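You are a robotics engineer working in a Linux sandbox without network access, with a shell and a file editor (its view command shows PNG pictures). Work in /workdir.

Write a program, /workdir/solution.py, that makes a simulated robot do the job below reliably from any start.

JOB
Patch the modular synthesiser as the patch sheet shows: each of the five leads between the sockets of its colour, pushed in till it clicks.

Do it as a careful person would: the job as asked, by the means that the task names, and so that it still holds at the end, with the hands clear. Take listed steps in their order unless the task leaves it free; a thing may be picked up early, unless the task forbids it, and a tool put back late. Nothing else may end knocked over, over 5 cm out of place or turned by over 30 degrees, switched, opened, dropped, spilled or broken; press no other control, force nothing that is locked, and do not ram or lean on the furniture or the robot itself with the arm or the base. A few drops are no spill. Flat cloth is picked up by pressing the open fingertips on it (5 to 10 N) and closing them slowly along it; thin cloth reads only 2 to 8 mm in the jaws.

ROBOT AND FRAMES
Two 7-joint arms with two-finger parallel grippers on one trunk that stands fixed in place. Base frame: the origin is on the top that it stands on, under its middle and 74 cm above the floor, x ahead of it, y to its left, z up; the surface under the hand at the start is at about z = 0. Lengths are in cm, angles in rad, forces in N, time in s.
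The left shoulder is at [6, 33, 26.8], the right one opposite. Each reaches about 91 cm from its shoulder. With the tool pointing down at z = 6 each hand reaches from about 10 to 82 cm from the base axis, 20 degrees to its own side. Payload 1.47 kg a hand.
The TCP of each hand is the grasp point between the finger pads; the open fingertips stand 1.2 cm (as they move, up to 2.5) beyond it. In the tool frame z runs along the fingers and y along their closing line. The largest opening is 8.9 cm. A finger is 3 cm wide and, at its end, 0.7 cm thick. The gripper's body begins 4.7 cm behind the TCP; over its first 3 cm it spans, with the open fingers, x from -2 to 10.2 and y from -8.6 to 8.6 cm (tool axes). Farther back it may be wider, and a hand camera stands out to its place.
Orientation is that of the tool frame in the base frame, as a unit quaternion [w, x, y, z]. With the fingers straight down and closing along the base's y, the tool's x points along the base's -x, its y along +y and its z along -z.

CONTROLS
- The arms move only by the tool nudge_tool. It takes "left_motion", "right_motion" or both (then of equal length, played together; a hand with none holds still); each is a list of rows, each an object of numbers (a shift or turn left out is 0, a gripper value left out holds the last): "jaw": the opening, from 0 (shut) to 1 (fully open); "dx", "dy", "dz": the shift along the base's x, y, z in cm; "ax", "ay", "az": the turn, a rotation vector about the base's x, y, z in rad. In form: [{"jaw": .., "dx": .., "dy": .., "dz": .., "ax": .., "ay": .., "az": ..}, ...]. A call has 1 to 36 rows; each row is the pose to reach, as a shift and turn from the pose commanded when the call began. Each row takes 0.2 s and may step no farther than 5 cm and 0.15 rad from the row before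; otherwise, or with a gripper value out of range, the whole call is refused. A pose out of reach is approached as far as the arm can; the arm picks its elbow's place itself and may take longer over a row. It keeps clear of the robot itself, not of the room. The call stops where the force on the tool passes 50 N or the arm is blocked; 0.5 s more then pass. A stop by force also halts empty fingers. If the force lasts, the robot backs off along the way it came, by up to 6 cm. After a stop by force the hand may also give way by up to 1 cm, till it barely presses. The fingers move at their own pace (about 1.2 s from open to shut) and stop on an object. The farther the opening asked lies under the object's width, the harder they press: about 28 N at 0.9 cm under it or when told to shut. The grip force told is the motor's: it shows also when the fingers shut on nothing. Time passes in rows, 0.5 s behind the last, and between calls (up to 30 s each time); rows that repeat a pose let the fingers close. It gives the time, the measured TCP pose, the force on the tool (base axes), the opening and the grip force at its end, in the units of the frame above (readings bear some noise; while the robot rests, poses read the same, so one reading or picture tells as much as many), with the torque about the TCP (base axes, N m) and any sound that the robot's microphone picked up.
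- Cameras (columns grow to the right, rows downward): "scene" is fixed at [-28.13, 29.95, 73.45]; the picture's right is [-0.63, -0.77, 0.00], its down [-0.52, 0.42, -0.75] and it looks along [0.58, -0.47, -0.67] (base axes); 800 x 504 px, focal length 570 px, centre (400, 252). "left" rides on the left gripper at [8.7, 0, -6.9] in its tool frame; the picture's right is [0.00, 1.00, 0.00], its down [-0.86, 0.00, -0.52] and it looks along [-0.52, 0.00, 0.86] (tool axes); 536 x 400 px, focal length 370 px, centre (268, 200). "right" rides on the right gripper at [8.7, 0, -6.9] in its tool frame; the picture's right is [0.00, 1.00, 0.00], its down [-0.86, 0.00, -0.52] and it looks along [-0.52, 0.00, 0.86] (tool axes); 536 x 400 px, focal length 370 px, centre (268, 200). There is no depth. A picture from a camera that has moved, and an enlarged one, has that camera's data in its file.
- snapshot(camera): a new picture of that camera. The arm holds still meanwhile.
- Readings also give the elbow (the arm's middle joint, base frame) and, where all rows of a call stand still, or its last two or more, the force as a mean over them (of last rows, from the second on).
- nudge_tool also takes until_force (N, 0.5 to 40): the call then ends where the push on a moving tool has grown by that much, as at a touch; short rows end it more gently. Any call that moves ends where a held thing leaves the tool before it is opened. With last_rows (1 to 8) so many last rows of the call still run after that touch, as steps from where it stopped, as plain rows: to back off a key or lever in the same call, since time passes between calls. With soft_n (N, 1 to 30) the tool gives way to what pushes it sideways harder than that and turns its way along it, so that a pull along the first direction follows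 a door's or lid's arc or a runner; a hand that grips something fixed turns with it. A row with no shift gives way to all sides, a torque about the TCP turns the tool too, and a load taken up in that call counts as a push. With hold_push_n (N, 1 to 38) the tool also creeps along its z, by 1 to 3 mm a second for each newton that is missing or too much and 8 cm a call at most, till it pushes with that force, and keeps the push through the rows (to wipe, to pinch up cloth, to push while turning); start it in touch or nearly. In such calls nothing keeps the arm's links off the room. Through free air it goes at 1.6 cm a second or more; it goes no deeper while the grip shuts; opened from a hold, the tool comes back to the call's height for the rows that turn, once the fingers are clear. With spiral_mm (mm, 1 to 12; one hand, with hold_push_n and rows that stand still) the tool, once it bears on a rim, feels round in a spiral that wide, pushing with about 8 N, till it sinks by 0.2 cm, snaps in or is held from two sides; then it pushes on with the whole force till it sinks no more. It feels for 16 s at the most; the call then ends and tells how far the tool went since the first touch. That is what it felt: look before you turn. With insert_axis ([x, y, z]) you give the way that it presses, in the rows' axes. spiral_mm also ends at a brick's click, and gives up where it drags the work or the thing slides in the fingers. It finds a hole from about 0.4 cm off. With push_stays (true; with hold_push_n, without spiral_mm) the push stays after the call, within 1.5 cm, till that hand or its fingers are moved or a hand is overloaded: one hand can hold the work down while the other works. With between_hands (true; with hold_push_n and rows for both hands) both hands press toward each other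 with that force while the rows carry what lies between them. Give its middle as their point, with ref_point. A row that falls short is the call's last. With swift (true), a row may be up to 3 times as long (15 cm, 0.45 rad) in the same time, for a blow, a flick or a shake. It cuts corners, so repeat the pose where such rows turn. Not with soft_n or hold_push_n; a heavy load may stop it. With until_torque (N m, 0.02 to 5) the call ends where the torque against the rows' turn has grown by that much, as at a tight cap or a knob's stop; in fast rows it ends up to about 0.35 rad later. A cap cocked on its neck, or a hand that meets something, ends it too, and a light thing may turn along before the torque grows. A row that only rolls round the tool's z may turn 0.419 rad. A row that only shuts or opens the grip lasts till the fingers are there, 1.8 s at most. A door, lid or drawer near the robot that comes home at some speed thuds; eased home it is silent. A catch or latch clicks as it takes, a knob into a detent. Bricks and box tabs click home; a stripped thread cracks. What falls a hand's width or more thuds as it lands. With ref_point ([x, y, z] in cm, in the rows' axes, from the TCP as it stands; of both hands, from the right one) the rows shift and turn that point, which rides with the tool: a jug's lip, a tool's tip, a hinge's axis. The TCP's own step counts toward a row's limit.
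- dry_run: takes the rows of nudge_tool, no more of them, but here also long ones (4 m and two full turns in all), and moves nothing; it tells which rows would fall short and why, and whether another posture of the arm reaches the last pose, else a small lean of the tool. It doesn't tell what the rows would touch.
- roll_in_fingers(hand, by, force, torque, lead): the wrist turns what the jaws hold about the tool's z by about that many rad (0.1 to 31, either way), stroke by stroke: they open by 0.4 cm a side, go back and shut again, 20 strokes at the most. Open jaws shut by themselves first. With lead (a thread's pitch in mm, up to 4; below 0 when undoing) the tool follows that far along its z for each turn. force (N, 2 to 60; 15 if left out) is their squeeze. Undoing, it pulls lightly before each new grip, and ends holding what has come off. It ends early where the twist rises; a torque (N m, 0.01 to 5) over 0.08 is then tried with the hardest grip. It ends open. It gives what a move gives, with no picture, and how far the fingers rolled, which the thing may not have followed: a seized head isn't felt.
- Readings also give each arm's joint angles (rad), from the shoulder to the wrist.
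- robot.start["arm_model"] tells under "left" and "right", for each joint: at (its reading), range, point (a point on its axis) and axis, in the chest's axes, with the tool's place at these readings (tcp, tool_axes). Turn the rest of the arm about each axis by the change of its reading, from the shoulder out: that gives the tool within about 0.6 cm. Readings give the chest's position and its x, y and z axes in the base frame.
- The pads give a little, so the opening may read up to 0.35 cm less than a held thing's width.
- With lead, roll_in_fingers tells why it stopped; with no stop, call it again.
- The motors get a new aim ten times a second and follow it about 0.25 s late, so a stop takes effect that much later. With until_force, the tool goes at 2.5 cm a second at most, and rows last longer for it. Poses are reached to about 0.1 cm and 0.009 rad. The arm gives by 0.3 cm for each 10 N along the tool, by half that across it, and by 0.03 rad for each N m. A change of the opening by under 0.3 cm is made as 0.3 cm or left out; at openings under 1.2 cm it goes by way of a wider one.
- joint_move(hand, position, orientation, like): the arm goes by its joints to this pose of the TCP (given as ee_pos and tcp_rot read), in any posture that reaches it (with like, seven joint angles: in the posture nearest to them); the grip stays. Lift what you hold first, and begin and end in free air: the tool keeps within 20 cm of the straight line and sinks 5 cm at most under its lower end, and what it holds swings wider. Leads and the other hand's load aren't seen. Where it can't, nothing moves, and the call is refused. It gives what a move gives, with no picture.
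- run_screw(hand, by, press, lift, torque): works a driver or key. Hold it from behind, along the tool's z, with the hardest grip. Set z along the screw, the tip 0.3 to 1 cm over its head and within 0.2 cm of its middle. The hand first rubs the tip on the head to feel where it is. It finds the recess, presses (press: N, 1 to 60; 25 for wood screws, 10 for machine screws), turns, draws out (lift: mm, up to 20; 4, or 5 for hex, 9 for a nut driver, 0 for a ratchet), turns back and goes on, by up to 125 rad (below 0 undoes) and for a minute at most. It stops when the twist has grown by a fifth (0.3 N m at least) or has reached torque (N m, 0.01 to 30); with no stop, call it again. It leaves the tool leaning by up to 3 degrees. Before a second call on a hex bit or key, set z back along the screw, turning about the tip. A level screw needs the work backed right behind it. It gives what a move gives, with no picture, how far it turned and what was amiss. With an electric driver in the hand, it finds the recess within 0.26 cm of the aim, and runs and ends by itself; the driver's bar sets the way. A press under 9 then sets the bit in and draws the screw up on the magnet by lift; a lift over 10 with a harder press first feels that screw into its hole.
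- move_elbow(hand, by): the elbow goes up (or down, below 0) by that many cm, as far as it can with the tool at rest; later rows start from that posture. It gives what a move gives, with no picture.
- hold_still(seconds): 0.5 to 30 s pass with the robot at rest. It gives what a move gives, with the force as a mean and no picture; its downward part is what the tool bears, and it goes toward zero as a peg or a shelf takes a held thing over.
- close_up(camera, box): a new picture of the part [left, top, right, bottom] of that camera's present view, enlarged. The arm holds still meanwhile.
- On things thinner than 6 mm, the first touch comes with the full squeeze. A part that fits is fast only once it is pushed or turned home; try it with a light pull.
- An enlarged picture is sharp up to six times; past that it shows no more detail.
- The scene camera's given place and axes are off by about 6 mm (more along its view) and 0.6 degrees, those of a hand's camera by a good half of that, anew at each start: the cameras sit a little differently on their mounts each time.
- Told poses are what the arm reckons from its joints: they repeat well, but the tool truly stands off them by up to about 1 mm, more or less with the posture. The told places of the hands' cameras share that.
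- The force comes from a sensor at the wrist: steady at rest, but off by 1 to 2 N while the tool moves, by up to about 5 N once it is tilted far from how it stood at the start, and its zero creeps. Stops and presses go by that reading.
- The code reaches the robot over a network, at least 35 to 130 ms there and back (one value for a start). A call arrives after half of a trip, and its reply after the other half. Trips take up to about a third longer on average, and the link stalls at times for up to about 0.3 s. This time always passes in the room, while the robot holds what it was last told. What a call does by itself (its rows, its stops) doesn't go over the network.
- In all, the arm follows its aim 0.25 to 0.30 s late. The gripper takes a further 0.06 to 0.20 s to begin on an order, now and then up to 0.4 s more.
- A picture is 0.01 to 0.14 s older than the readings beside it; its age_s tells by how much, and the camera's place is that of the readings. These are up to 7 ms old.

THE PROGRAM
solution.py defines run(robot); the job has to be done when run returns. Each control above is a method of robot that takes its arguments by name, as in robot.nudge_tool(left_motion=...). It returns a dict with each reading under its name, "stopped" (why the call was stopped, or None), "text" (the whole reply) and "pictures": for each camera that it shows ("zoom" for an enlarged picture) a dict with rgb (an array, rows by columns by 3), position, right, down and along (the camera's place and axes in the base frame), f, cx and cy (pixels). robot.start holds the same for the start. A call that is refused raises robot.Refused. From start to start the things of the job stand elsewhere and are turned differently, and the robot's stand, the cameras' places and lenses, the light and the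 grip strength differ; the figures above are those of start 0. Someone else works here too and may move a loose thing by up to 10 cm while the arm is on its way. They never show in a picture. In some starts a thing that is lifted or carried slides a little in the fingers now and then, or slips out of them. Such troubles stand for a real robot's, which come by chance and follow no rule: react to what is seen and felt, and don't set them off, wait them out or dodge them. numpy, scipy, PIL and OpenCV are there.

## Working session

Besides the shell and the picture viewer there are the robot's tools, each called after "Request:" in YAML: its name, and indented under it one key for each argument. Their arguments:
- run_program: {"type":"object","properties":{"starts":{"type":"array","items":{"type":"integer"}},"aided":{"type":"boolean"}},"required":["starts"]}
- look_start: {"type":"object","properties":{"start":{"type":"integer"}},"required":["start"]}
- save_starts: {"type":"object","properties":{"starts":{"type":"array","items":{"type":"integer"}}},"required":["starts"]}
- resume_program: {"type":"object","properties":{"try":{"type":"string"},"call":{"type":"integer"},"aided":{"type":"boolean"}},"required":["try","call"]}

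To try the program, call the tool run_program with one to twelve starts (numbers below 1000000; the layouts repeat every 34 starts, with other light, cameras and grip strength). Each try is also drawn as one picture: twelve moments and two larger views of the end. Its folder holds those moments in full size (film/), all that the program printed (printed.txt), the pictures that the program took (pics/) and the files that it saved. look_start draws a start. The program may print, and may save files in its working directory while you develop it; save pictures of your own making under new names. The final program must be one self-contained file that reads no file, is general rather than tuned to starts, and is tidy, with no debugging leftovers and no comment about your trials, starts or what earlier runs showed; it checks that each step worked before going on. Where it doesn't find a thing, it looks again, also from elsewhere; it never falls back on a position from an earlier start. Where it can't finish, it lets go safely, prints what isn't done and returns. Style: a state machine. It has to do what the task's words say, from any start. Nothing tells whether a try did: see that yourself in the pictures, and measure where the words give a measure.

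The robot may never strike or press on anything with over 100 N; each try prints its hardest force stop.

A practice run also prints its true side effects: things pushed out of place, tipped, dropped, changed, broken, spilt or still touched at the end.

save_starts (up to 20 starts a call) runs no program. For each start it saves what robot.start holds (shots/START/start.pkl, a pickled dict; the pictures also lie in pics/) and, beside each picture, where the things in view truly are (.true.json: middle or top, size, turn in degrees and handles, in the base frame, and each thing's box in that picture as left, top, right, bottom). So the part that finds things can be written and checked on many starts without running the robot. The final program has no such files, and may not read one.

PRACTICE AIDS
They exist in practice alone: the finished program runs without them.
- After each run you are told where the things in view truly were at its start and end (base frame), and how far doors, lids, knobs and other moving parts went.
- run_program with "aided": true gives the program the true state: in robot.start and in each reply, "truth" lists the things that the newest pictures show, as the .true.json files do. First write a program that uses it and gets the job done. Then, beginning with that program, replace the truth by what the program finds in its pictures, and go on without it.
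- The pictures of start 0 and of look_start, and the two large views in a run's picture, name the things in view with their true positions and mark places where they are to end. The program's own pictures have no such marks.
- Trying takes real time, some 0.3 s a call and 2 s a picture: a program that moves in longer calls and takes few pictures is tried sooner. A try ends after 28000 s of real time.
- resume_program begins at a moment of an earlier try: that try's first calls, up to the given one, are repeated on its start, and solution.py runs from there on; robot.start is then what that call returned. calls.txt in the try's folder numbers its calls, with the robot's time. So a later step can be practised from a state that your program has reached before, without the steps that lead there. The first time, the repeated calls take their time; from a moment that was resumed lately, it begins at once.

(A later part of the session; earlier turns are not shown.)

Request:
run_program:
  starts: [21,1,19,0,14,10]
  aided: true

```text
start 21: the program ran to its end; ended at 386 s after 189 calls; force stops 0; side effects: modular sequencer knob was changed; modular is still touched; mini red b is still touched; mini red a is still touched; mini red lead is still touched; picture: runs/019_start21/film.png
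truly, at the start (base frame, cm): red mini lead middle [42.3, -34.2, 0.3]; red mini plug middle [33.0, -32.5, 0.6], turned -88.0 degrees; red mini plug middle [33.1, -36.7, 0.6], turned -88.0 degrees; yellow mini lead middle [40.1, 14.3, 0.3]; yellow mini plug middle [31.1, 17.4, 0.6], turned -96.0 degrees; yellow mini plug middle [30.7, 13.2, 0.6], turned -96.0 degrees; green mini lead middle [31.0, -39.7, 0.3]; green mini plug middle [22.3, -43.6, 0.6], turned -53.0 degrees; green mini plug middle [24.9, -46.9, 0.6], turned -53.0 degrees; blue mini lead middle [20.7, 21.8, 0.3]; blue mini plug middle [12.2, 26.1, 0.6], turned -104.0 degrees; blue mini plug middle [11.2, 22.0, 0.6], turned -104.0 degrees; white mini lead middle [41.9, 30.9, 0.3]; white mini plug middle [34.0, 36.1, 0.6], turned -111.0 degrees; white mini plug middle [32.5, 32.2, 0.6], turned -111.0 degrees; patch sheet middle [44.0, -9.7, 14.7], turned -92.0 degrees
truly, at the end (base frame, cm): red mini lead middle [25.6, 2.0, 22.3]; red mini plug middle [27.6, -7.6, 31.2], turned 0.0 degrees; red mini plug middle [26.8, 2.8, 7.2], turned -177.0 degrees; yellow mini lead middle [40.1, 14.3, 0.3]; yellow mini plug middle [30.7, 13.2, 0.6], turned -96.0 degrees; green mini lead middle [31.0, -39.7, 0.3]; green mini plug middle [22.3, -43.6, 0.6], turned -53.0 degrees; green mini plug middle [24.9, -46.9, 0.6], turned -53.0 degrees; blue mini lead middle [20.7, 21.8, 0.3]; blue mini plug middle [12.2, 26.1, 0.6], turned -104.0 degrees; blue mini plug middle [11.2, 22.0, 0.6], turned -104.0 degrees; white mini lead middle [41.9, 30.9, 0.3]; clock knob middle [31.5, 1.0, 5.5], turned to 110.1 degrees (shut 0.0, open 300.0); sequencer knob middle [30.9, -4.0, 5.5], turned to 226.3 degrees (shut 0.0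, open 300.0); oscillator knob middle [30.2, -8.9, 5.5], turned to 150.0 degrees (shut 0.0, open 300.0); modular synthesiser middle [25.5, -10.8, 2.6], turned -98.0 degrees
truly, parts that move: noise knob turns from 0 (shut) to 300 (open) degrees: 0 at the start, 0 to 0 on the way, 0 at the end; envelope knob turns from 0 (shut) to 300 (open) degrees: 70 at the start, 70 to 70 on the way, 70 at the end; oscillator knob turns from 0 (shut) to 300 (open) degrees: 150 at the start, 150 to 150 on the way, 150 at the end; sequencer knob turns from 0 (shut) to 300 (open) degrees: 190 at the start, 188.6 to 226.3 on the way, 226.3 at the end; clock knob turns from 0 (shut) to 300 (open) degrees: 110 at the start, 110 to 110.1 on the way, 110.1 at the end; filter knob turns from 0 (shut) to 300 (open) degrees: 220 at the start, 220 to 220 on the way, 220 at the end
END 0 troubles 5

start 1: the program ran to its end; ended at 432 s after 247 calls; force stops 1, the hardest at 52 N; side effects: modular is still touched; mini red b is still touched; mini red lead is still touched; picture: runs/019_start1/film.png
truly, at the start (base frame, cm): red mini lead middle [28.4, -29.1, 0.3]; red mini plug middle [18.9, -29.3, 0.6], turned -76.0 degrees; red mini plug middle [19.9, -33.4, 0.6], turned -76.0 degrees; yellow mini lead middle [32.8, 12.3, 0.3]; green mini lead middle [43.0, -49.0, 0.3]; green mini plug middle [34.2, -45.4, 0.6], turned -99.0 degrees; green mini plug middle [33.6, -49.6, 0.6], turned -99.0 degrees; blue mini lead middle [21.9, 21.8, 0.3]; white mini lead middle [40.7, 30.4, 0.3]; white mini plug middle [33.6, 36.6, 0.6], turned -119.0 degrees; white mini plug middle [31.6, 33.0, 0.6], turned -119.0 degrees; patch sheet middle [43.8, -13.7, 14.7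], turned -89.0 degrees; filter knob middle [30.6, -15.9, 5.5], turned to 220.0 degrees (shut 0.0, open 300.0); noise knob middle [30.6, -20.9, 5.5], turned to 0.0 degrees (shut 0.0, open 300.0); envelope knob middle [30.6, -10.9, 5.5], turned to 70.0 degrees (shut 0.0, open 300.0); oscillator knob middle [30.6, -5.9, 5.5], turned to 150.0 degrees (shut 0.0, open 300.0)
truly, at the end (base frame, cm): red mini lead middle [27.5, 2.6, 15.0]; red mini plug middle [26.5, 4.1, 5.7], turned -155.0 degrees; red mini plug middle [26.6, -1.0, 6.4], turned 22.0 degrees; yellow mini lead middle [32.8, 12.3, 0.3]; yellow mini plug middle [23.7, 15.1, 0.6], turned -94.0 degrees; green mini lead middle [43.0, -49.0, 0.3]; green mini plug middle [34.2, -45.4, 0.6], turned -99.0 degrees; green mini plug middle [33.6, -49.6, 0.6], turned -99.0 degrees; blue mini lead middle [21.9, 21.8, 0.3]; blue mini plug middle [12.5, 21.0, 0.6], turned -72.0 degrees; blue mini plug middle [13.8, 17.0, 0.6], turned -72.0 degrees; white mini lead middle [40.7, 30.4, 0.3]; sequencer knob middle [30.6, -0.9, 5.5], turned to 190.0 degrees (shut 0.0, open 300.0); oscillator knob middle [30.6, -5.9, 5.5], turned to 150.0 degrees (shut 0.0, open 300.0); clock knob middle [30.5, 4.1, 5.5], turned to 110.0 degrees (shut 0.0, open 300.0); modular synthesiser middle [26.2, -8.4, 2.6], turned -90.0 degrees
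truly, parts that move: filter knob turns from 0 (shut) to 300 (open) degrees: 220 at the start, 220 to 220 on the way, 220 at the end; noise knob turns from 0 (shut) to 300 (open) degrees: 0 at the start, 0 to 0 on the way, 0 at the end; envelope knob turns from 0 (shut) to 300 (open) degrees: 70 at the start, 70 to 70 on the way, 70 at the end; oscillator knob turns from 0 (shut) to 300 (open) degrees: 150 at the start, 150 to 150 on the way, 150 at the end; clock knob turns from 0 (shut) to 300 (open) degrees: 110 at the start, 110 to 110 on the way, 110 at the end; sequencer knob turns from 0 (shut) to 300 (open) degrees: 190 at the start, 190 to 190 on the way, 190 at the end
END 1 troubles 5

start 19: the program ran to its end; ended at 479 s after 250 calls; force stops 2, the hardest at 50 N; side effects: mini white b is still touched; picture: runs/019_start19/film.png
truly, at the start (base frame, cm): red mini lead middle [39.2, -21.5, 0.3]; red mini plug middle [31.7, -15.7, 0.6], turned -115.0 degrees; red mini plug middle [29.9, -19.4, 0.6], turned -115.0 degrees; yellow mini lead middle [28.0, 30.8, 0.3]; yellow mini plug middle [19.6, 35.1, 0.6], turned -104.0 degrees; yellow mini plug middle [18.5, 31.0, 0.6], turned -104.0 degrees; green mini lead middle [19.4, -24.4, 0.3]; green mini plug middle [11.7, -18.8, 0.6], turned -114.0 degrees; green mini plug middle [10.1, -22.6, 0.6], turned -114.0 degrees; blue mini lead middle [36.1, 45.1, 0.3]; blue mini plug middle [26.9, 42.6, 0.6], turned -62.0 degrees; blue mini plug middle [28.9, 38.9, 0.6], turned -62.0 degrees; white mini lead middle [39.1, 53.8, 0.3]; white mini plug middle [29.6, 54.2, 0.6], turned -80.0 degrees; white mini plug middle [30.4, 50.1, 0.6], turned -80.0 degrees; patch sheet middle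 [43.5, 7.8, 14.7], turned -87.0 degrees
truly, at the end (base frame, cm): red mini lead middle [26.1, 19.0, 14.5]; red mini plug middle [24.9, 22.1, 5.9], turned -152.0 degrees; red mini plug middle [24.3, 17.1, 5.8], turned 11.0 degrees; yellow mini lead middle [28.0, 30.8, 0.3]; yellow mini plug middle [19.6, 35.1, 0.6], turned -104.0 degrees; yellow mini plug middle [18.5, 31.0, 0.6], turned -104.0 degrees; green mini lead middle [19.4, -24.4, 0.3]; green mini plug middle [11.7, -18.8, 0.6], turned -114.0 degrees; green mini plug middle [10.1, -22.6, 0.6], turned -114.0 degrees; blue mini lead middle [36.1, 45.1, 0.3]; blue mini plug middle [26.9, 42.6, 0.6], turned -62.0 degrees; blue mini plug middle [28.9, 38.9, 0.6], turned -62.0 degrees; white mini lead middle [21.1, 22.6, 38.7]; white mini plug middle [22.4, 21.6, 22.5], turned 41.0 degrees; sequencer knob middle [28.3, 16.7, 5.5], turned to 190.0 degrees (shut 0.0, open 300.0); clock knob middle [28.9, 21.6, 5.5], turned to 110.0 degrees (shut 0.0, open 300.0)
truly, parts that move: noise knob turns from 0 (shut) to 300 (open) degrees: 0 at the start, 0 to 0 on the way, 0 at the end; clock knob turns from 0 (shut) to 300 (open) degrees: 110 at the start, 110 to 110 on the way, 110 at the end; oscillator knob turns from 0 (shut) to 300 (open) degrees: 150 at the start, 150 to 150 on the way, 150 at the end; envelope knob turns from 0 (shut) to 300 (open) degrees: 70 at the start, 70 to 70 on the way, 70 at the end; sequencer knob turns from 0 (shut) to 300 (open) degrees: 190 at the start, 190 to 190 on the way, 190 at the end; filter knob turns from 0 (shut) to 300 (open) degrees: 220 at the start, 220 to 220 on the way, 220 at the end
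END 2 troubles 5

start 0: the program ran to its end; ended at 192 s after 120 calls; force stops 0; side effects: none; picture: runs/019_start0/film.png
truly, at the start (base frame, cm): red mini lead middle [40.2, -46.9, 0.3]; red mini plug middle [31.2, -43.9, 0.6], turned -96.0 degrees; red mini plug middle [30.8, -48.1, 0.6], turned -96.0 degrees; yellow mini lead middle [24.3, 4.6, 0.6]; yellow mini plug middle [15.0, 3.6, 0.7], turned -68.0 degrees; yellow mini plug middle [16.2, -0.7, 0.6], turned -67.0 degrees; green mini lead middle [22.5, -45.3, 0.3]; blue mini lead middle [18.4, 6.8, 0.4]; blue mini plug middle [9.6, 9.8, 0.6], turned -99.0 degrees; blue mini plug middle [8.9, 5.7, 0.6], turned -99.0 degrees; white mini lead middle [27.2, 4.2, 0.3]; white mini plug middle [22.1, 12.1, 0.6], turned -129.0 degrees; white mini plug middle [18.2, 8.3, 0.6], turned -128.0 degrees; patch sheet middle [44.1, -20.0, 14.7], turned -89.0 degrees; clock knob middle [26.0, -7.4, 5.5], turned to 110.0 degrees (shut 0.0, open 300.0); sequencer knob middle [26.9, -12.4, 5.5], turned to 190.0 degrees (shut 0.0, open 300.0)
truly, at the end (base frame, cm): red mini lead middle [40.2, -46.9, 0.3]; red mini plug middle [31.2, -43.9, 0.6], turned -96.0 degrees; red mini plug middle [30.8, -48.1, 0.6], turned -96.0 degrees; yellow mini lead middle [24.3, 4.6, 0.6]; yellow mini plug middle [15.0, 3.6, 0.7], turned -68.0 degrees; yellow mini plug middle [16.2, -0.7, 0.6], turned -67.0 degrees; green mini lead middle [22.5, -45.3, 0.3]; green mini plug middle [13.8, -41.5, 0.6], turned -101.0 degrees; green mini plug middle [13.0, -45.6, 0.6], turned -101.0 degrees; blue mini lead middle [18.4, 6.8, 0.4]; blue mini plug middle [9.6, 9.8, 0.6], turned -99.0 degrees; blue mini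 plug middle [8.9, 5.7, 0.6], turned -99.0 degrees; white mini lead middle [27.2, 4.2, 0.3]; white mini plug middle [22.1, 12.1, 0.6], turned -129.0 degrees; white mini plug middle [18.2, 8.3, 0.6], turned -128.0 degrees; clock knob middle [26.0, -7.4, 5.5], turned to 110.0 degrees (shut 0.0, open 300.0)
truly, parts that move: clock knob turns from 0 (shut) to 300 (open) degrees: 110 at the start, 110 to 110 on the way, 110 at the end; sequencer knob turns from 0 (shut) to 300 (open) degrees: 190 at the start, 190 to 190 on the way, 190 at the end; noise knob turns from 0 (shut) to 300 (open) degrees: 0 at the start, 0 to 0 on the way, 0 at the end; filter knob turns from 0 (shut) to 300 (open) degrees: 220 at the start, 220 to 220 on the way, 220 at the end; envelope knob turns from 0 (shut) to 300 (open) degrees: 70 at the start, 70 to 70 on the way, 70 at the end; oscillator knob turns from 0 (shut) to 300 (open) degrees: 150 at the start, 150 to 150 on the way, 150 at the end
END 0 troubles 5

start 14: the program ran to its end; ended at 340 s after 178 calls; force stops 0; side effects: modular is still touched; mini red b is still touched; mini red a is still touched; mini red lead is still touched; picture: runs/019_start14/film.png
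truly, at the start (base frame, cm): red mini lead middle [34.8, -35.5, 0.3]; red mini plug middle [26.7, -30.6, 0.6], turned -109.0 degrees; red mini plug middle [25.4, -34.5, 0.6], turned -109.0 degrees; green mini lead middle [41.7, -47.9, 0.3]; green mini plug middle [33.6, -42.9, 0.6], turned -109.0 degrees; green mini plug middle [32.2, -46.8, 0.6], turned -109.0 degrees; blue mini lead middle [34.3, 27.9, 0.3]; blue mini plug middle [25.4, 24.7, 0.6], turned -58.0 degrees; blue mini plug middle [27.6, 21.2, 0.6], turned -58.0 degrees; white mini lead middle [28.3, 38.6, 0.3]; patch sheet middle [43.4, -11.0, 14.7], turned -90.0 degrees; noise knob middle [31.8, -21.6, 5.5], turned to 0.0 degrees (shut 0.0, open 300.0); filter knob middle [31.2, -16.7, 5.5], turned to 220.0 degrees (shut 0.0, open 300.0); envelope knob middle [30.7, -11.7, 5.5], turned to 70.0 degrees (shut 0.0, open 300.0); oscillator knob middle [30.1, -6.7, 5.5], turned to 150.0 degrees (shut 0.0, open 300.0); modular synthesiser middle [26.0, -9.7, 2.6], turned -83.0 degrees
truly, at the end (base frame, cm): red mini lead middle [23.0, 3.3, 22.2]; red mini plug middle [24.9, -6.2, 31.2], turned 1.0 degrees; red mini plug middle [24.5, 4.2, 7.2], turned -172.0 degrees; yellow mini lead middle [19.8, 9.9, 0.3]; yellow mini plug middle [10.4, 8.5, 0.6], turned -69.0 degrees; yellow mini plug middle [11.9, 4.6, 0.6], turned -69.0 degrees; green mini lead middle [41.7, -47.9, 0.3]; green mini plug middle [33.6, -42.9, 0.6], turned -109.0 degrees; green mini plug middle [32.2, -46.8, 0.6], turned -109.0 degrees; blue mini lead middle [34.3, 27.9, 0.3]; blue mini plug middle [25.4, 24.7, 0.6], turned -58.0 degrees; white mini lead middle [28.3, 38.6, 0.3]; clock knob middle [28.9, 3.2, 5.5], turned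 to 110.0 degrees (shut 0.0, open 300.0); sequencer knob middle [29.5, -1.8, 5.5], turned to 190.0 degrees (shut 0.0, open 300.0); oscillator knob middle [30.1, -6.7, 5.5], turned to 150.0 degrees (shut 0.0, open 300.0); modular synthesiser middle [26.0, -9.7, 2.6], turned -83.0 degrees
truly, parts that move: noise knob turns from 0 (shut) to 300 (open) degrees: 0 at the start, 0 to 0 on the way, 0 at the end; filter knob turns from 0 (shut) to 300 (open) degrees: 220 at the start, 220 to 220 on the way, 220 at the end; envelope knob turns from 0 (shut) to 300 (open) degrees: 70 at the start, 70 to 70 on the way, 70 at the end; oscillator knob turns from 0 (shut) to 300 (open) degrees: 150 at the start, 150 to 150 on the way, 150 at the end; sequencer knob turns from 0 (shut) to 300 (open) degrees: 190 at the start, 190 to 190 on the way, 190 at the end; clock knob turns from 0 (shut) to 300 (open) degrees: 110 at the start, 110 to 110 on the way, 110 at the end
END 0 troubles 5

start 10: the program ran to its end; ended at 326 s after 185 calls; force stops 0; side effects: mini red b is still touched; picture: runs/019_start10/film.png
truly, at the start (base frame, cm): red mini lead middle [27.4, -34.6, 0.3]; red mini plug middle [18.7, -30.7, 0.6], turned -102.0 degrees; red mini plug middle [17.9, -34.8, 0.6], turned -102.0 degrees; yellow mini lead middle [43.7, 10.5, 0.3]; yellow mini plug middle [37.0, 13.6, 0.6], turned -129.0 degrees; yellow mini plug middle [34.3, 10.4, 0.6], turned -129.0 degrees; green mini lead middle [22.8, -46.5, 0.3]; blue mini lead middle [23.1, 22.0, 0.3]; blue mini plug middle [13.9, 19.7, 0.6], turned -63.0 degrees; blue mini plug middle [15.8, 16.0, 0.6], turned -63.0 degrees; white mini lead middle [39.1, 26.8, 0.3]; white mini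 plug middle [31.0, 31.8, 0.6], turned -109.0 degrees; white mini plug middle [29.6, 27.8, 0.6], turned -109.0 degrees; patch sheet middle [44.3, -12.2, 14.7], turned -91.0 degrees; filter knob middle [29.4, -18.7, 5.5], turned to 220.0 degrees (shut 0.0, open 300.0); noise knob middle [29.2, -23.7, 5.5], turned to 0.0 degrees (shut 0.0, open 300.0)
truly, at the end (base frame, cm): red mini lead middle [22.7, -14.9, 38.9]; red mini plug middle [21.3, -14.4, 22.8], turned -135.0 degrees; red mini plug middle [22.0, -22.8, 49.9], turned 1.0 degrees; yellow mini lead middle [43.7, 10.5, 0.3]; yellow mini plug middle [37.0, 13.6, 0.6], turned -129.0 degrees; yellow mini plug middle [34.3, 10.4, 0.6], turned -129.0 degrees; green mini lead middle [22.8, -46.5, 0.3]; green mini plug middle [14.4, -42.1, 0.6], turned -105.0 degrees; green mini plug middle [13.3, -46.1, 0.6], turned -105.0 degrees; blue mini lead middle [23.1, 22.0, 0.3]; blue mini plug middle [13.9, 19.7, 0.6], turned -63.0 degrees; blue mini plug middle [15.8, 16.0, 0.6], turned -63.0 degrees; white mini lead middle [39.1, 26.8, 0.3]; white mini plug middle [31.0, 31.8, 0.6], turned -109.0 degrees; white mini plug middle [29.6, 27.8, 0.6], turned -109.0 degrees; oscillator knob middle [30.0, -8.7, 5.5], turned to 150.0 degrees (shut 0.0, open 300.0)
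truly, parts that move: filter knob turns from 0 (shut) to 300 (open) degrees: 220 at the start, 220 to 220 on the way, 220 at the end; noise knob turns from 0 (shut) to 300 (open) degrees: 0 at the start, 0 to 0 on the way, 0 at the end; oscillator knob turns from 0 (shut) to 300 (open) degrees: 150 at the start, 150 to 150 on the way, 150 at the end; sequencer knob turns from 0 (shut) to 300 (open) degrees: 190 at the start, 190 to 190 on the way, 190 at the end; envelope knob turns from 0 (shut) to 300 (open) degrees: 70 at the start, 70 to 70 on the way, 70 at the end; clock knob turns from 0 (shut) to 300 (open) degrees: 110 at the start, 110 to 110 on the way, 110 at the end
END 0 troubles 5
```

```bash
cd /workdir; for s in 21 14; do echo == $s; cut -c1-190 runs/019_start$s/log.txt | head -64; done
```

```text
== 21
SURVEY #0 t=0 real=0 None left 
   [ 25.43 -10.96   0.  ] -8.23482133850122 {('red', 'green')} {'red': [([32.0, -37.0], 'green'), ([32.0, -33.0],)], 'yellow': [([30.0, 17.0],), ([30.0, 13.0],)], 'green': [([22.0, -44.0],),
CHOOSE #47 t=84 real=132 None left 
PICK #47 t=84 real=132 red right (0, 0)
   #50 refine_lying 0.99 [ 32.05 -32.53   0.59] [-1.   -0.03 -0.01] err [-0.05 -0.    0.  ] tilt 90/90
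   #52 refine_lying 0.99 [ 32.05 -32.53   0.59] [-1.   -0.03 -0.02] err [-0.05  0.    0.01] tilt 89/90
CATCH #59 t=118 real=182 red right 
   #69 plug_in_air 0.81 [ 22.77 -14.45  21.72] [ 0.05 -0.04 -1.  ] err [ 0.12 -0.21  0.02] tilt 4/4
   #71 plug_in_air 0.83 [ 22.73 -14.5   21.69] [ 0.04 -0.08 -1.  ] err [ 0.1  -0.23 -0.01] tilt 5/4
INSERT_FIRST #75 t=140 real=229 red right 
   #79 held_plug 0.90 [-0.04  0.04  3.48] [0.41 0.02 0.91] err [-0.06  0.03 -0.02] tilt 1/2
   #81 stopped in row 12 (left hand): the force on the tool changed by as much as  [] [('left', [26.22, 2.98, 9.35], [0.2, -0.4, 0.3], 1.24)]
   #82  [] [('left', [26.25, 2.95, 9.35], [-0.6, 0.9, 3.3], 1.24)]
   #84 held_plug 0.82 [-0.43  0.06  3.92] [0.46 0.01 0.89] err [-0.46  0.09  0.43] tilt 3/1
   #86  [] [('left', [27.83, 3.54, 9.08], [0.7, 2.5, 7.7], 1.16)]
!! INSERT_FIRST: the red plug does not click in
RECOVER #87 t=172 real=328 red right 
INSERT_FIRST #90 t=175 real=335 red right 
   #94 held_plug 0.72 [-0.2  -0.01  3.74] [0.67 0.01 0.74] err [-0.61  0.06  0.57] tilt 15/12
   #96 stopped in row 14 (left hand): the force on the tool changed by as much as  [] [('left', [26.27, 4.12, 8.64], [0.3, 0.0, 0.9], 1.16)]
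   #97  [] [('left', [26.28, 4.13, 8.64], [0.4, 0.2, 1.1], 1.16)]
   #99 held_plug 0.68 [-0.48  0.03  4.08] [0.71 0.   0.7 ] err [-0.73  0.06  1.02] tilt 3/3
   #101  [] [('left', [27.68, 4.56, 8.53], [3.0, 1.3, 6.9], 1.16)]
!! INSERT_FIRST: the red plug does not click in
RECOVER #102 t=208 real=430 red right 
INSERT_FIRST #105 t=211 real=438 red right 
   #109 held_plug 0.71 [-0.4   0.07  3.89] [0.83 0.   0.55] err [-0.8   0.06  1.01] tilt 11/6
   #111 stopped in row 13 (left hand): the force on the tool changed by as much as  [] [('left', [26.26, 4.88, 8.04], [0.4, 0.0, 0.7], 1.16)]
   #112  [] [('left', [26.26, 4.88, 8.03], [0.0, 0.4, 3.3], 1.16)]
   #114 held_plug 0.23 [ 6.04  0.05 -5.44] [0.93 0.01 0.36] err [ 5.53  0.04 -8.15] tilt 12/17
   #115 stopped in row 33 (left hand): the force on the tool changed by as much as  [] [('left', [27.64, -4.49, 10.05], [0.1, -0.6, -0.5], 1.16)]
   #116  [] [('left', [28.34, -4.49, 7.25], [0.1, 3.6, 6.9], 1.16)]
   #117  [] [('left', [28.32, -4.5, 7.17], [0.6, 6.2, 19.8], 1.16)]
   #119 stopped in row 2 (left hand): the force on the tool changed by as much as w [] [('left', [28.29, -4.5, 7.15], [0.0, -0.3, 0.4], 1.89)]
   #121  [] [('left', [28.29, -4.5, 7.11], [0.9, 4.5, 22.3], 1.21)]
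   #122  [] [('left', [28.29, -4.51, 7.11], [1.3, 3.2, 22.5], 1.21)]
   #124 stopped in row 2 (left hand): the force on the tool changed by as much as w [] [('left', [28.23, -4.54, 7.16], [0.1, 0.0, 0.1], 1.89)]
   #126  [] [('left', [28.25, -4.64, 7.07], [0.3, 2.1, 24.8], 1.12)]
   #127  [] [('left', [28.25, -4.64, 7.07], [0.3, 2.5, 26.9], 1.12)]
!! INSERT_FIRST: the red plug does not click in
RECOVER #128 t=272 real=633 red right 
   #134  ['heard: thud'] []
CATCH #136 t=286 real=670 red right 
   #145 plug_in_air 0.77 [ 22.91 -14.08  21.39] [ 0.04 -0.11 -0.99] err [ 0.07 -0.28 -0.01] tilt 7/6
   #147 plug_in_air 0.79 [ 22.94 -13.94  21.45] [ 0.06 -0.06 -1.  ] err [ 0.08 -0.19  0.04] tilt 5/6
INSERT_FIRST #151 t=307 real=718 red right 
   #155 held_plug 0.83 [-0.18  0.02  3.45] [0.33 0.   0.94] err [ 0.17  0.   -0.23] tilt 4/2
   #157 stopped in row 10 (left hand): the force on the tool changed by as much as  [] [('left', [26.25, 2.83, 9.57], [0.1, -0.1, 0.7], 1.24)]
   #158  [] [('left', [26.25, 2.82, 9.56], [-0.5, 0.4, 2.8], 1.24)]
   #160 held_plug 0.81 [-0.74  0.03  4.08] [0.33 0.   0.94] err [-0.35  0.09  0.4 ] tilt 0/3
   #162  [] [('left', [27.66, 2.83, 8.78], [3.5, 1.0, 6.5], 1.16)]
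   #163  [] [('left', [27.69, 2.37, 8.21], [-1.3, -4.2, 16.4], 1.16)]
   #165 stopped in row 1 (left hand): the force on the tool changed by as much as w [] [('left', [27.48, 2.34, 7.69], [0.0, -0.1, 0.5], 1.89)]
   #167  [] [('left', [27.54, 2.31, 7.67], [-4.7, 6.3, 21.3], 1.24)]
   #168  [] [('left', [27.56, 2.28, 7.67], [-5.4, 6.8, 23.8], 1.24)]
   #170 stopped in row 2 (left hand): the force on the tool changed by as much as w [] [('left', [27.58, 2.35, 7.68], [-0.1, 0.0, 0.8], 1.89)]
   #172  [] [('left', [27.61, 2.32, 7.66], [-7.6, 7.7, 24.6], 1.24)]
   #173  [] [('left', [27.62, 2.32, 7.66], [-8.7, 8.3, 27.5], 1.24)]
!! INSERT_FIRST: the red plug does not click in
RECOVER #174 t=361 real=887 red right 
INSERT_FIRST #177 t=364 real=898 red right 
   #181 held_plug 0.79 [-0.43  0.03  2.29] [0.42 0.   0.91] err [-0.96  0.02  0.86] tilt 11/6
   #183 stopped in row 15 (left hand): the force on the tool changed by as much as  [] [('left', [26.28, 2.9, 7.76], [0.2, -0.8, 0.5], 1.24)]
   #184  [] [('left', [26.27, 2.91, 7.76], [-0.1, -0.4, 0.9], 1.24)]
== 14
SURVEY #0 t=0 real=0 None left 
   [25.95 -9.72  0.  ] 6.490539973958226 set() {'red': [([25.0, -34.0],), ([26.0, -30.0],)], 'yellow': [([10.0, 8.0],), ([11.0, 4.0],)], 'green': [([31.0, -47.0],), ([33.0, -43.0],)], 'blue'
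CHOOSE #48 t=86 real=134 None left 
PICK #48 t=86 real=134 red right (0, -8)
   #51 refine_lying 0.87 [ 25.87 -30.32   0.67] [-0.94  0.32  0.07] err [ 0.02 -0.01  0.01] tilt 94/90
   #53 refine_lying 0.89 [ 25.86 -30.29   0.59] [-0.94  0.33  0.01] err [ 0.01  0.01 -0.02] tilt 91/90
CATCH #60 t=120 real=185 red right 
   #69 plug_in_air 0.81 [ 22.52 -13.54  22.36] [ 0.04 -0.05 -1.  ] err [0.08 0.1  0.06] tilt 4/3
   #71 plug_in_air 0.86 [ 22.53 -13.54  22.32] [ 0.05 -0.03 -1.  ] err [0.09 0.08 0.02] tilt 3/3
INSERT_FIRST #75 t=146 real=244 red right 
   #79 held_plug 0.88 [-0.06  0.08  3.45] [0.38 0.   0.92] err [ 0.19  0.1  -0.12] tilt 2/1
   #81 stopped in row 12 (left hand): the force on the tool changed by as much as  [] [('left', [23.6, 3.93, 9.45], [0.5, 0.1, 0.5], 1.25)]
   #82  [] [('left', [23.67, 3.89, 9.43], [0.5, 1.1, 2.8], 1.25)]
   #84 held_plug 0.84 [-0.45  0.03  3.95] [0.39 0.01 0.92] err [-0.26  0.08  0.4 ] tilt 1/2
   #86  [] [('left', [24.55, 4.54, 8.86], [1.6, -4.3, 7.5], 1.17)]
   #87  [] [('left', [24.6, 4.25, 8.55], [-2.4, -4.9, 18.5], 1.17)]
   #89 stopped in row 3 (left hand): the force on the tool changed by as much as w [] [('left', [24.57, 4.29, 7.67], [1.0, -0.4, 1.2], 1.83)]
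   #91  [] [('left', [24.63, 4.22, 7.64], [-8.7, 6.5, 26.1], 1.25)]
   #92  [] [('left', [24.64, 4.21, 7.64], [-6.6, 5.2, 21.5], 1.25)]
   #94 stopped in row 2 (left hand): the force on the tool changed by as much as w [] [('left', [24.65, 4.2, 7.66], [0.2, -0.1, 1.3], 1.83)]
   #96  [] [('left', [24.74, 4.12, 7.64], [-10.1, 8.0, 30.2], 1.21)]
   #97  [] [('left', [24.75, 4.1, 7.64], [-12.0, 9.1, 34.3], 1.21)]
!! INSERT_FIRST: the red plug does not click in
RECOVER #98 t=199 real=405 red right 
INSERT_FIRST #101 t=202 real=415 red right 
   #105 held_plug 0.85 [-0.4   0.05  2.72] [ 0.48 -0.    0.88] err [-1.08  0.06  1.21] tilt 9/2
   #107 stopped in row 18 (left hand): the force on the tool changed by as much as  [] [('left', [23.62, 4.2, 7.77], [0.2, 0.5, 1.4], 1.17)]
   #108  [] [('left', [23.62, 4.21, 7.77], [0.2, 0.3, 1.5], 1.17)]
   #110 held_plug 0.79 [0.18 0.06 1.97] [0.42 0.01 0.91] err [-0.41  0.07  0.48] tilt 4/7
   #112  [] [('left', [24.32, 4.0, 7.75], [-6.5, 8.8, 22.6], 1.17)]
!! INSERT_FIRST: the red plug does not click in
RECOVER #113 t=223 real=490 red right 
INSERT_FIRST #116 t=226 real=500 red right 
!! INSERT_FIRST: there is no way to the socket
RECOVER #117 t=226 real=502 red right 
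CATCH #124 t=238 real=537 red right 
   #133 plug_in_air 1.05 [ 22.39 -13.73  22.23] [ 0.05 -0.04 -1.  ] err [0.05 0.   0.02] tilt 4/3
   #135 plug_in_air 1.04 [ 22.4  -13.74  22.21] [ 0.05 -0.04 -1.  ] err [ 0.05 -0.    0.01] tilt 4/3
INSERT_FIRST #139 t=259 real=586 red right 
   #143 held_plug 0.96 [-0.09 -0.01  3.5 ] [0.39 0.01 0.92] err [ 0.09  0.01 -0.12] tilt 1/0
   #145 stopped in row 13 (left hand): the force on the tool changed by as much as  [] [('left', [23.61, 3.98, 9.39], [0.2, -0.6, 1.0], 1.25)]
   #146  [] [('left', [23.61, 3.98, 9.38], [-0.2, 0.3, 2.7], 1.25)]
   #148 held_plug 0.87 [-0.48  0.03  3.92] [0.4  0.01 0.92] err [-0.19  0.08  0.27] tilt 1/2
   #150  [] [('left', [24.68, 4.73, 8.83], [-5.7, -1.9, 12.3], 1.17)]
   #151  [] [('left', [24.76, 4.51, 8.7], [-7.9, -2.8, 19.7], 1.21)]
   #156  [] [('left', [25.02, 3.19, 8.26], [-7.4, 2.3, 21.8], 1.17)]
   #157  [] [('left', [25.03, 3.18, 8.26], [-6.5, 2.7, 23.9], 1.17)]
   #159 stopped in row 1 (left hand): the force on the tool changed by as much as w [] [('left', [25.0, 3.54, 7.61], [0.3, -0.1, 1.0], 1.91)]
   #161  [] [('left', [25.08, 3.48, 7.6], [-9.9, 8.4, 27.7], 1.25)]
   #162  [] [('left', [25.08, 3.47, 7.6], [-9.5, 8.5, 29.8], 1.25)]
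!! INSERT_FIRST: the red plug does not click in
RECOVER #163 t=316 real=758 red right 
INSERT_FIRST #166 t=319 real=769 red right 
   #170 held_plug 0.83 [-0.34  0.04  2.18] [0.38 0.   0.92] err [-0.66  0.06  0.76] tilt 8/4
   #172 stopped in row 16 (left hand): the force on the tool changed by as much as  [] [('left', [23.62, 3.7, 7.68], [0.9, 0.0, 0.6], 1.25)]
   #173  [] [('left', [23.62, 3.7, 7.68], [2.0, 0.3, 2.9], 1.25)]
   #175 held_plug 0.83 [-0.12  0.05  1.93] [0.38 0.   0.92] err [-0.41  0.03  0.54] tilt 1/4
   #177  [] [('left', [24.48, 4.4, 7.66], [-3.7, 1.3, 9.3], 1.25)]
!! INSERT_FIRST: the red plug does not click in
END 0 {} 339.4 835.7877027988434
```

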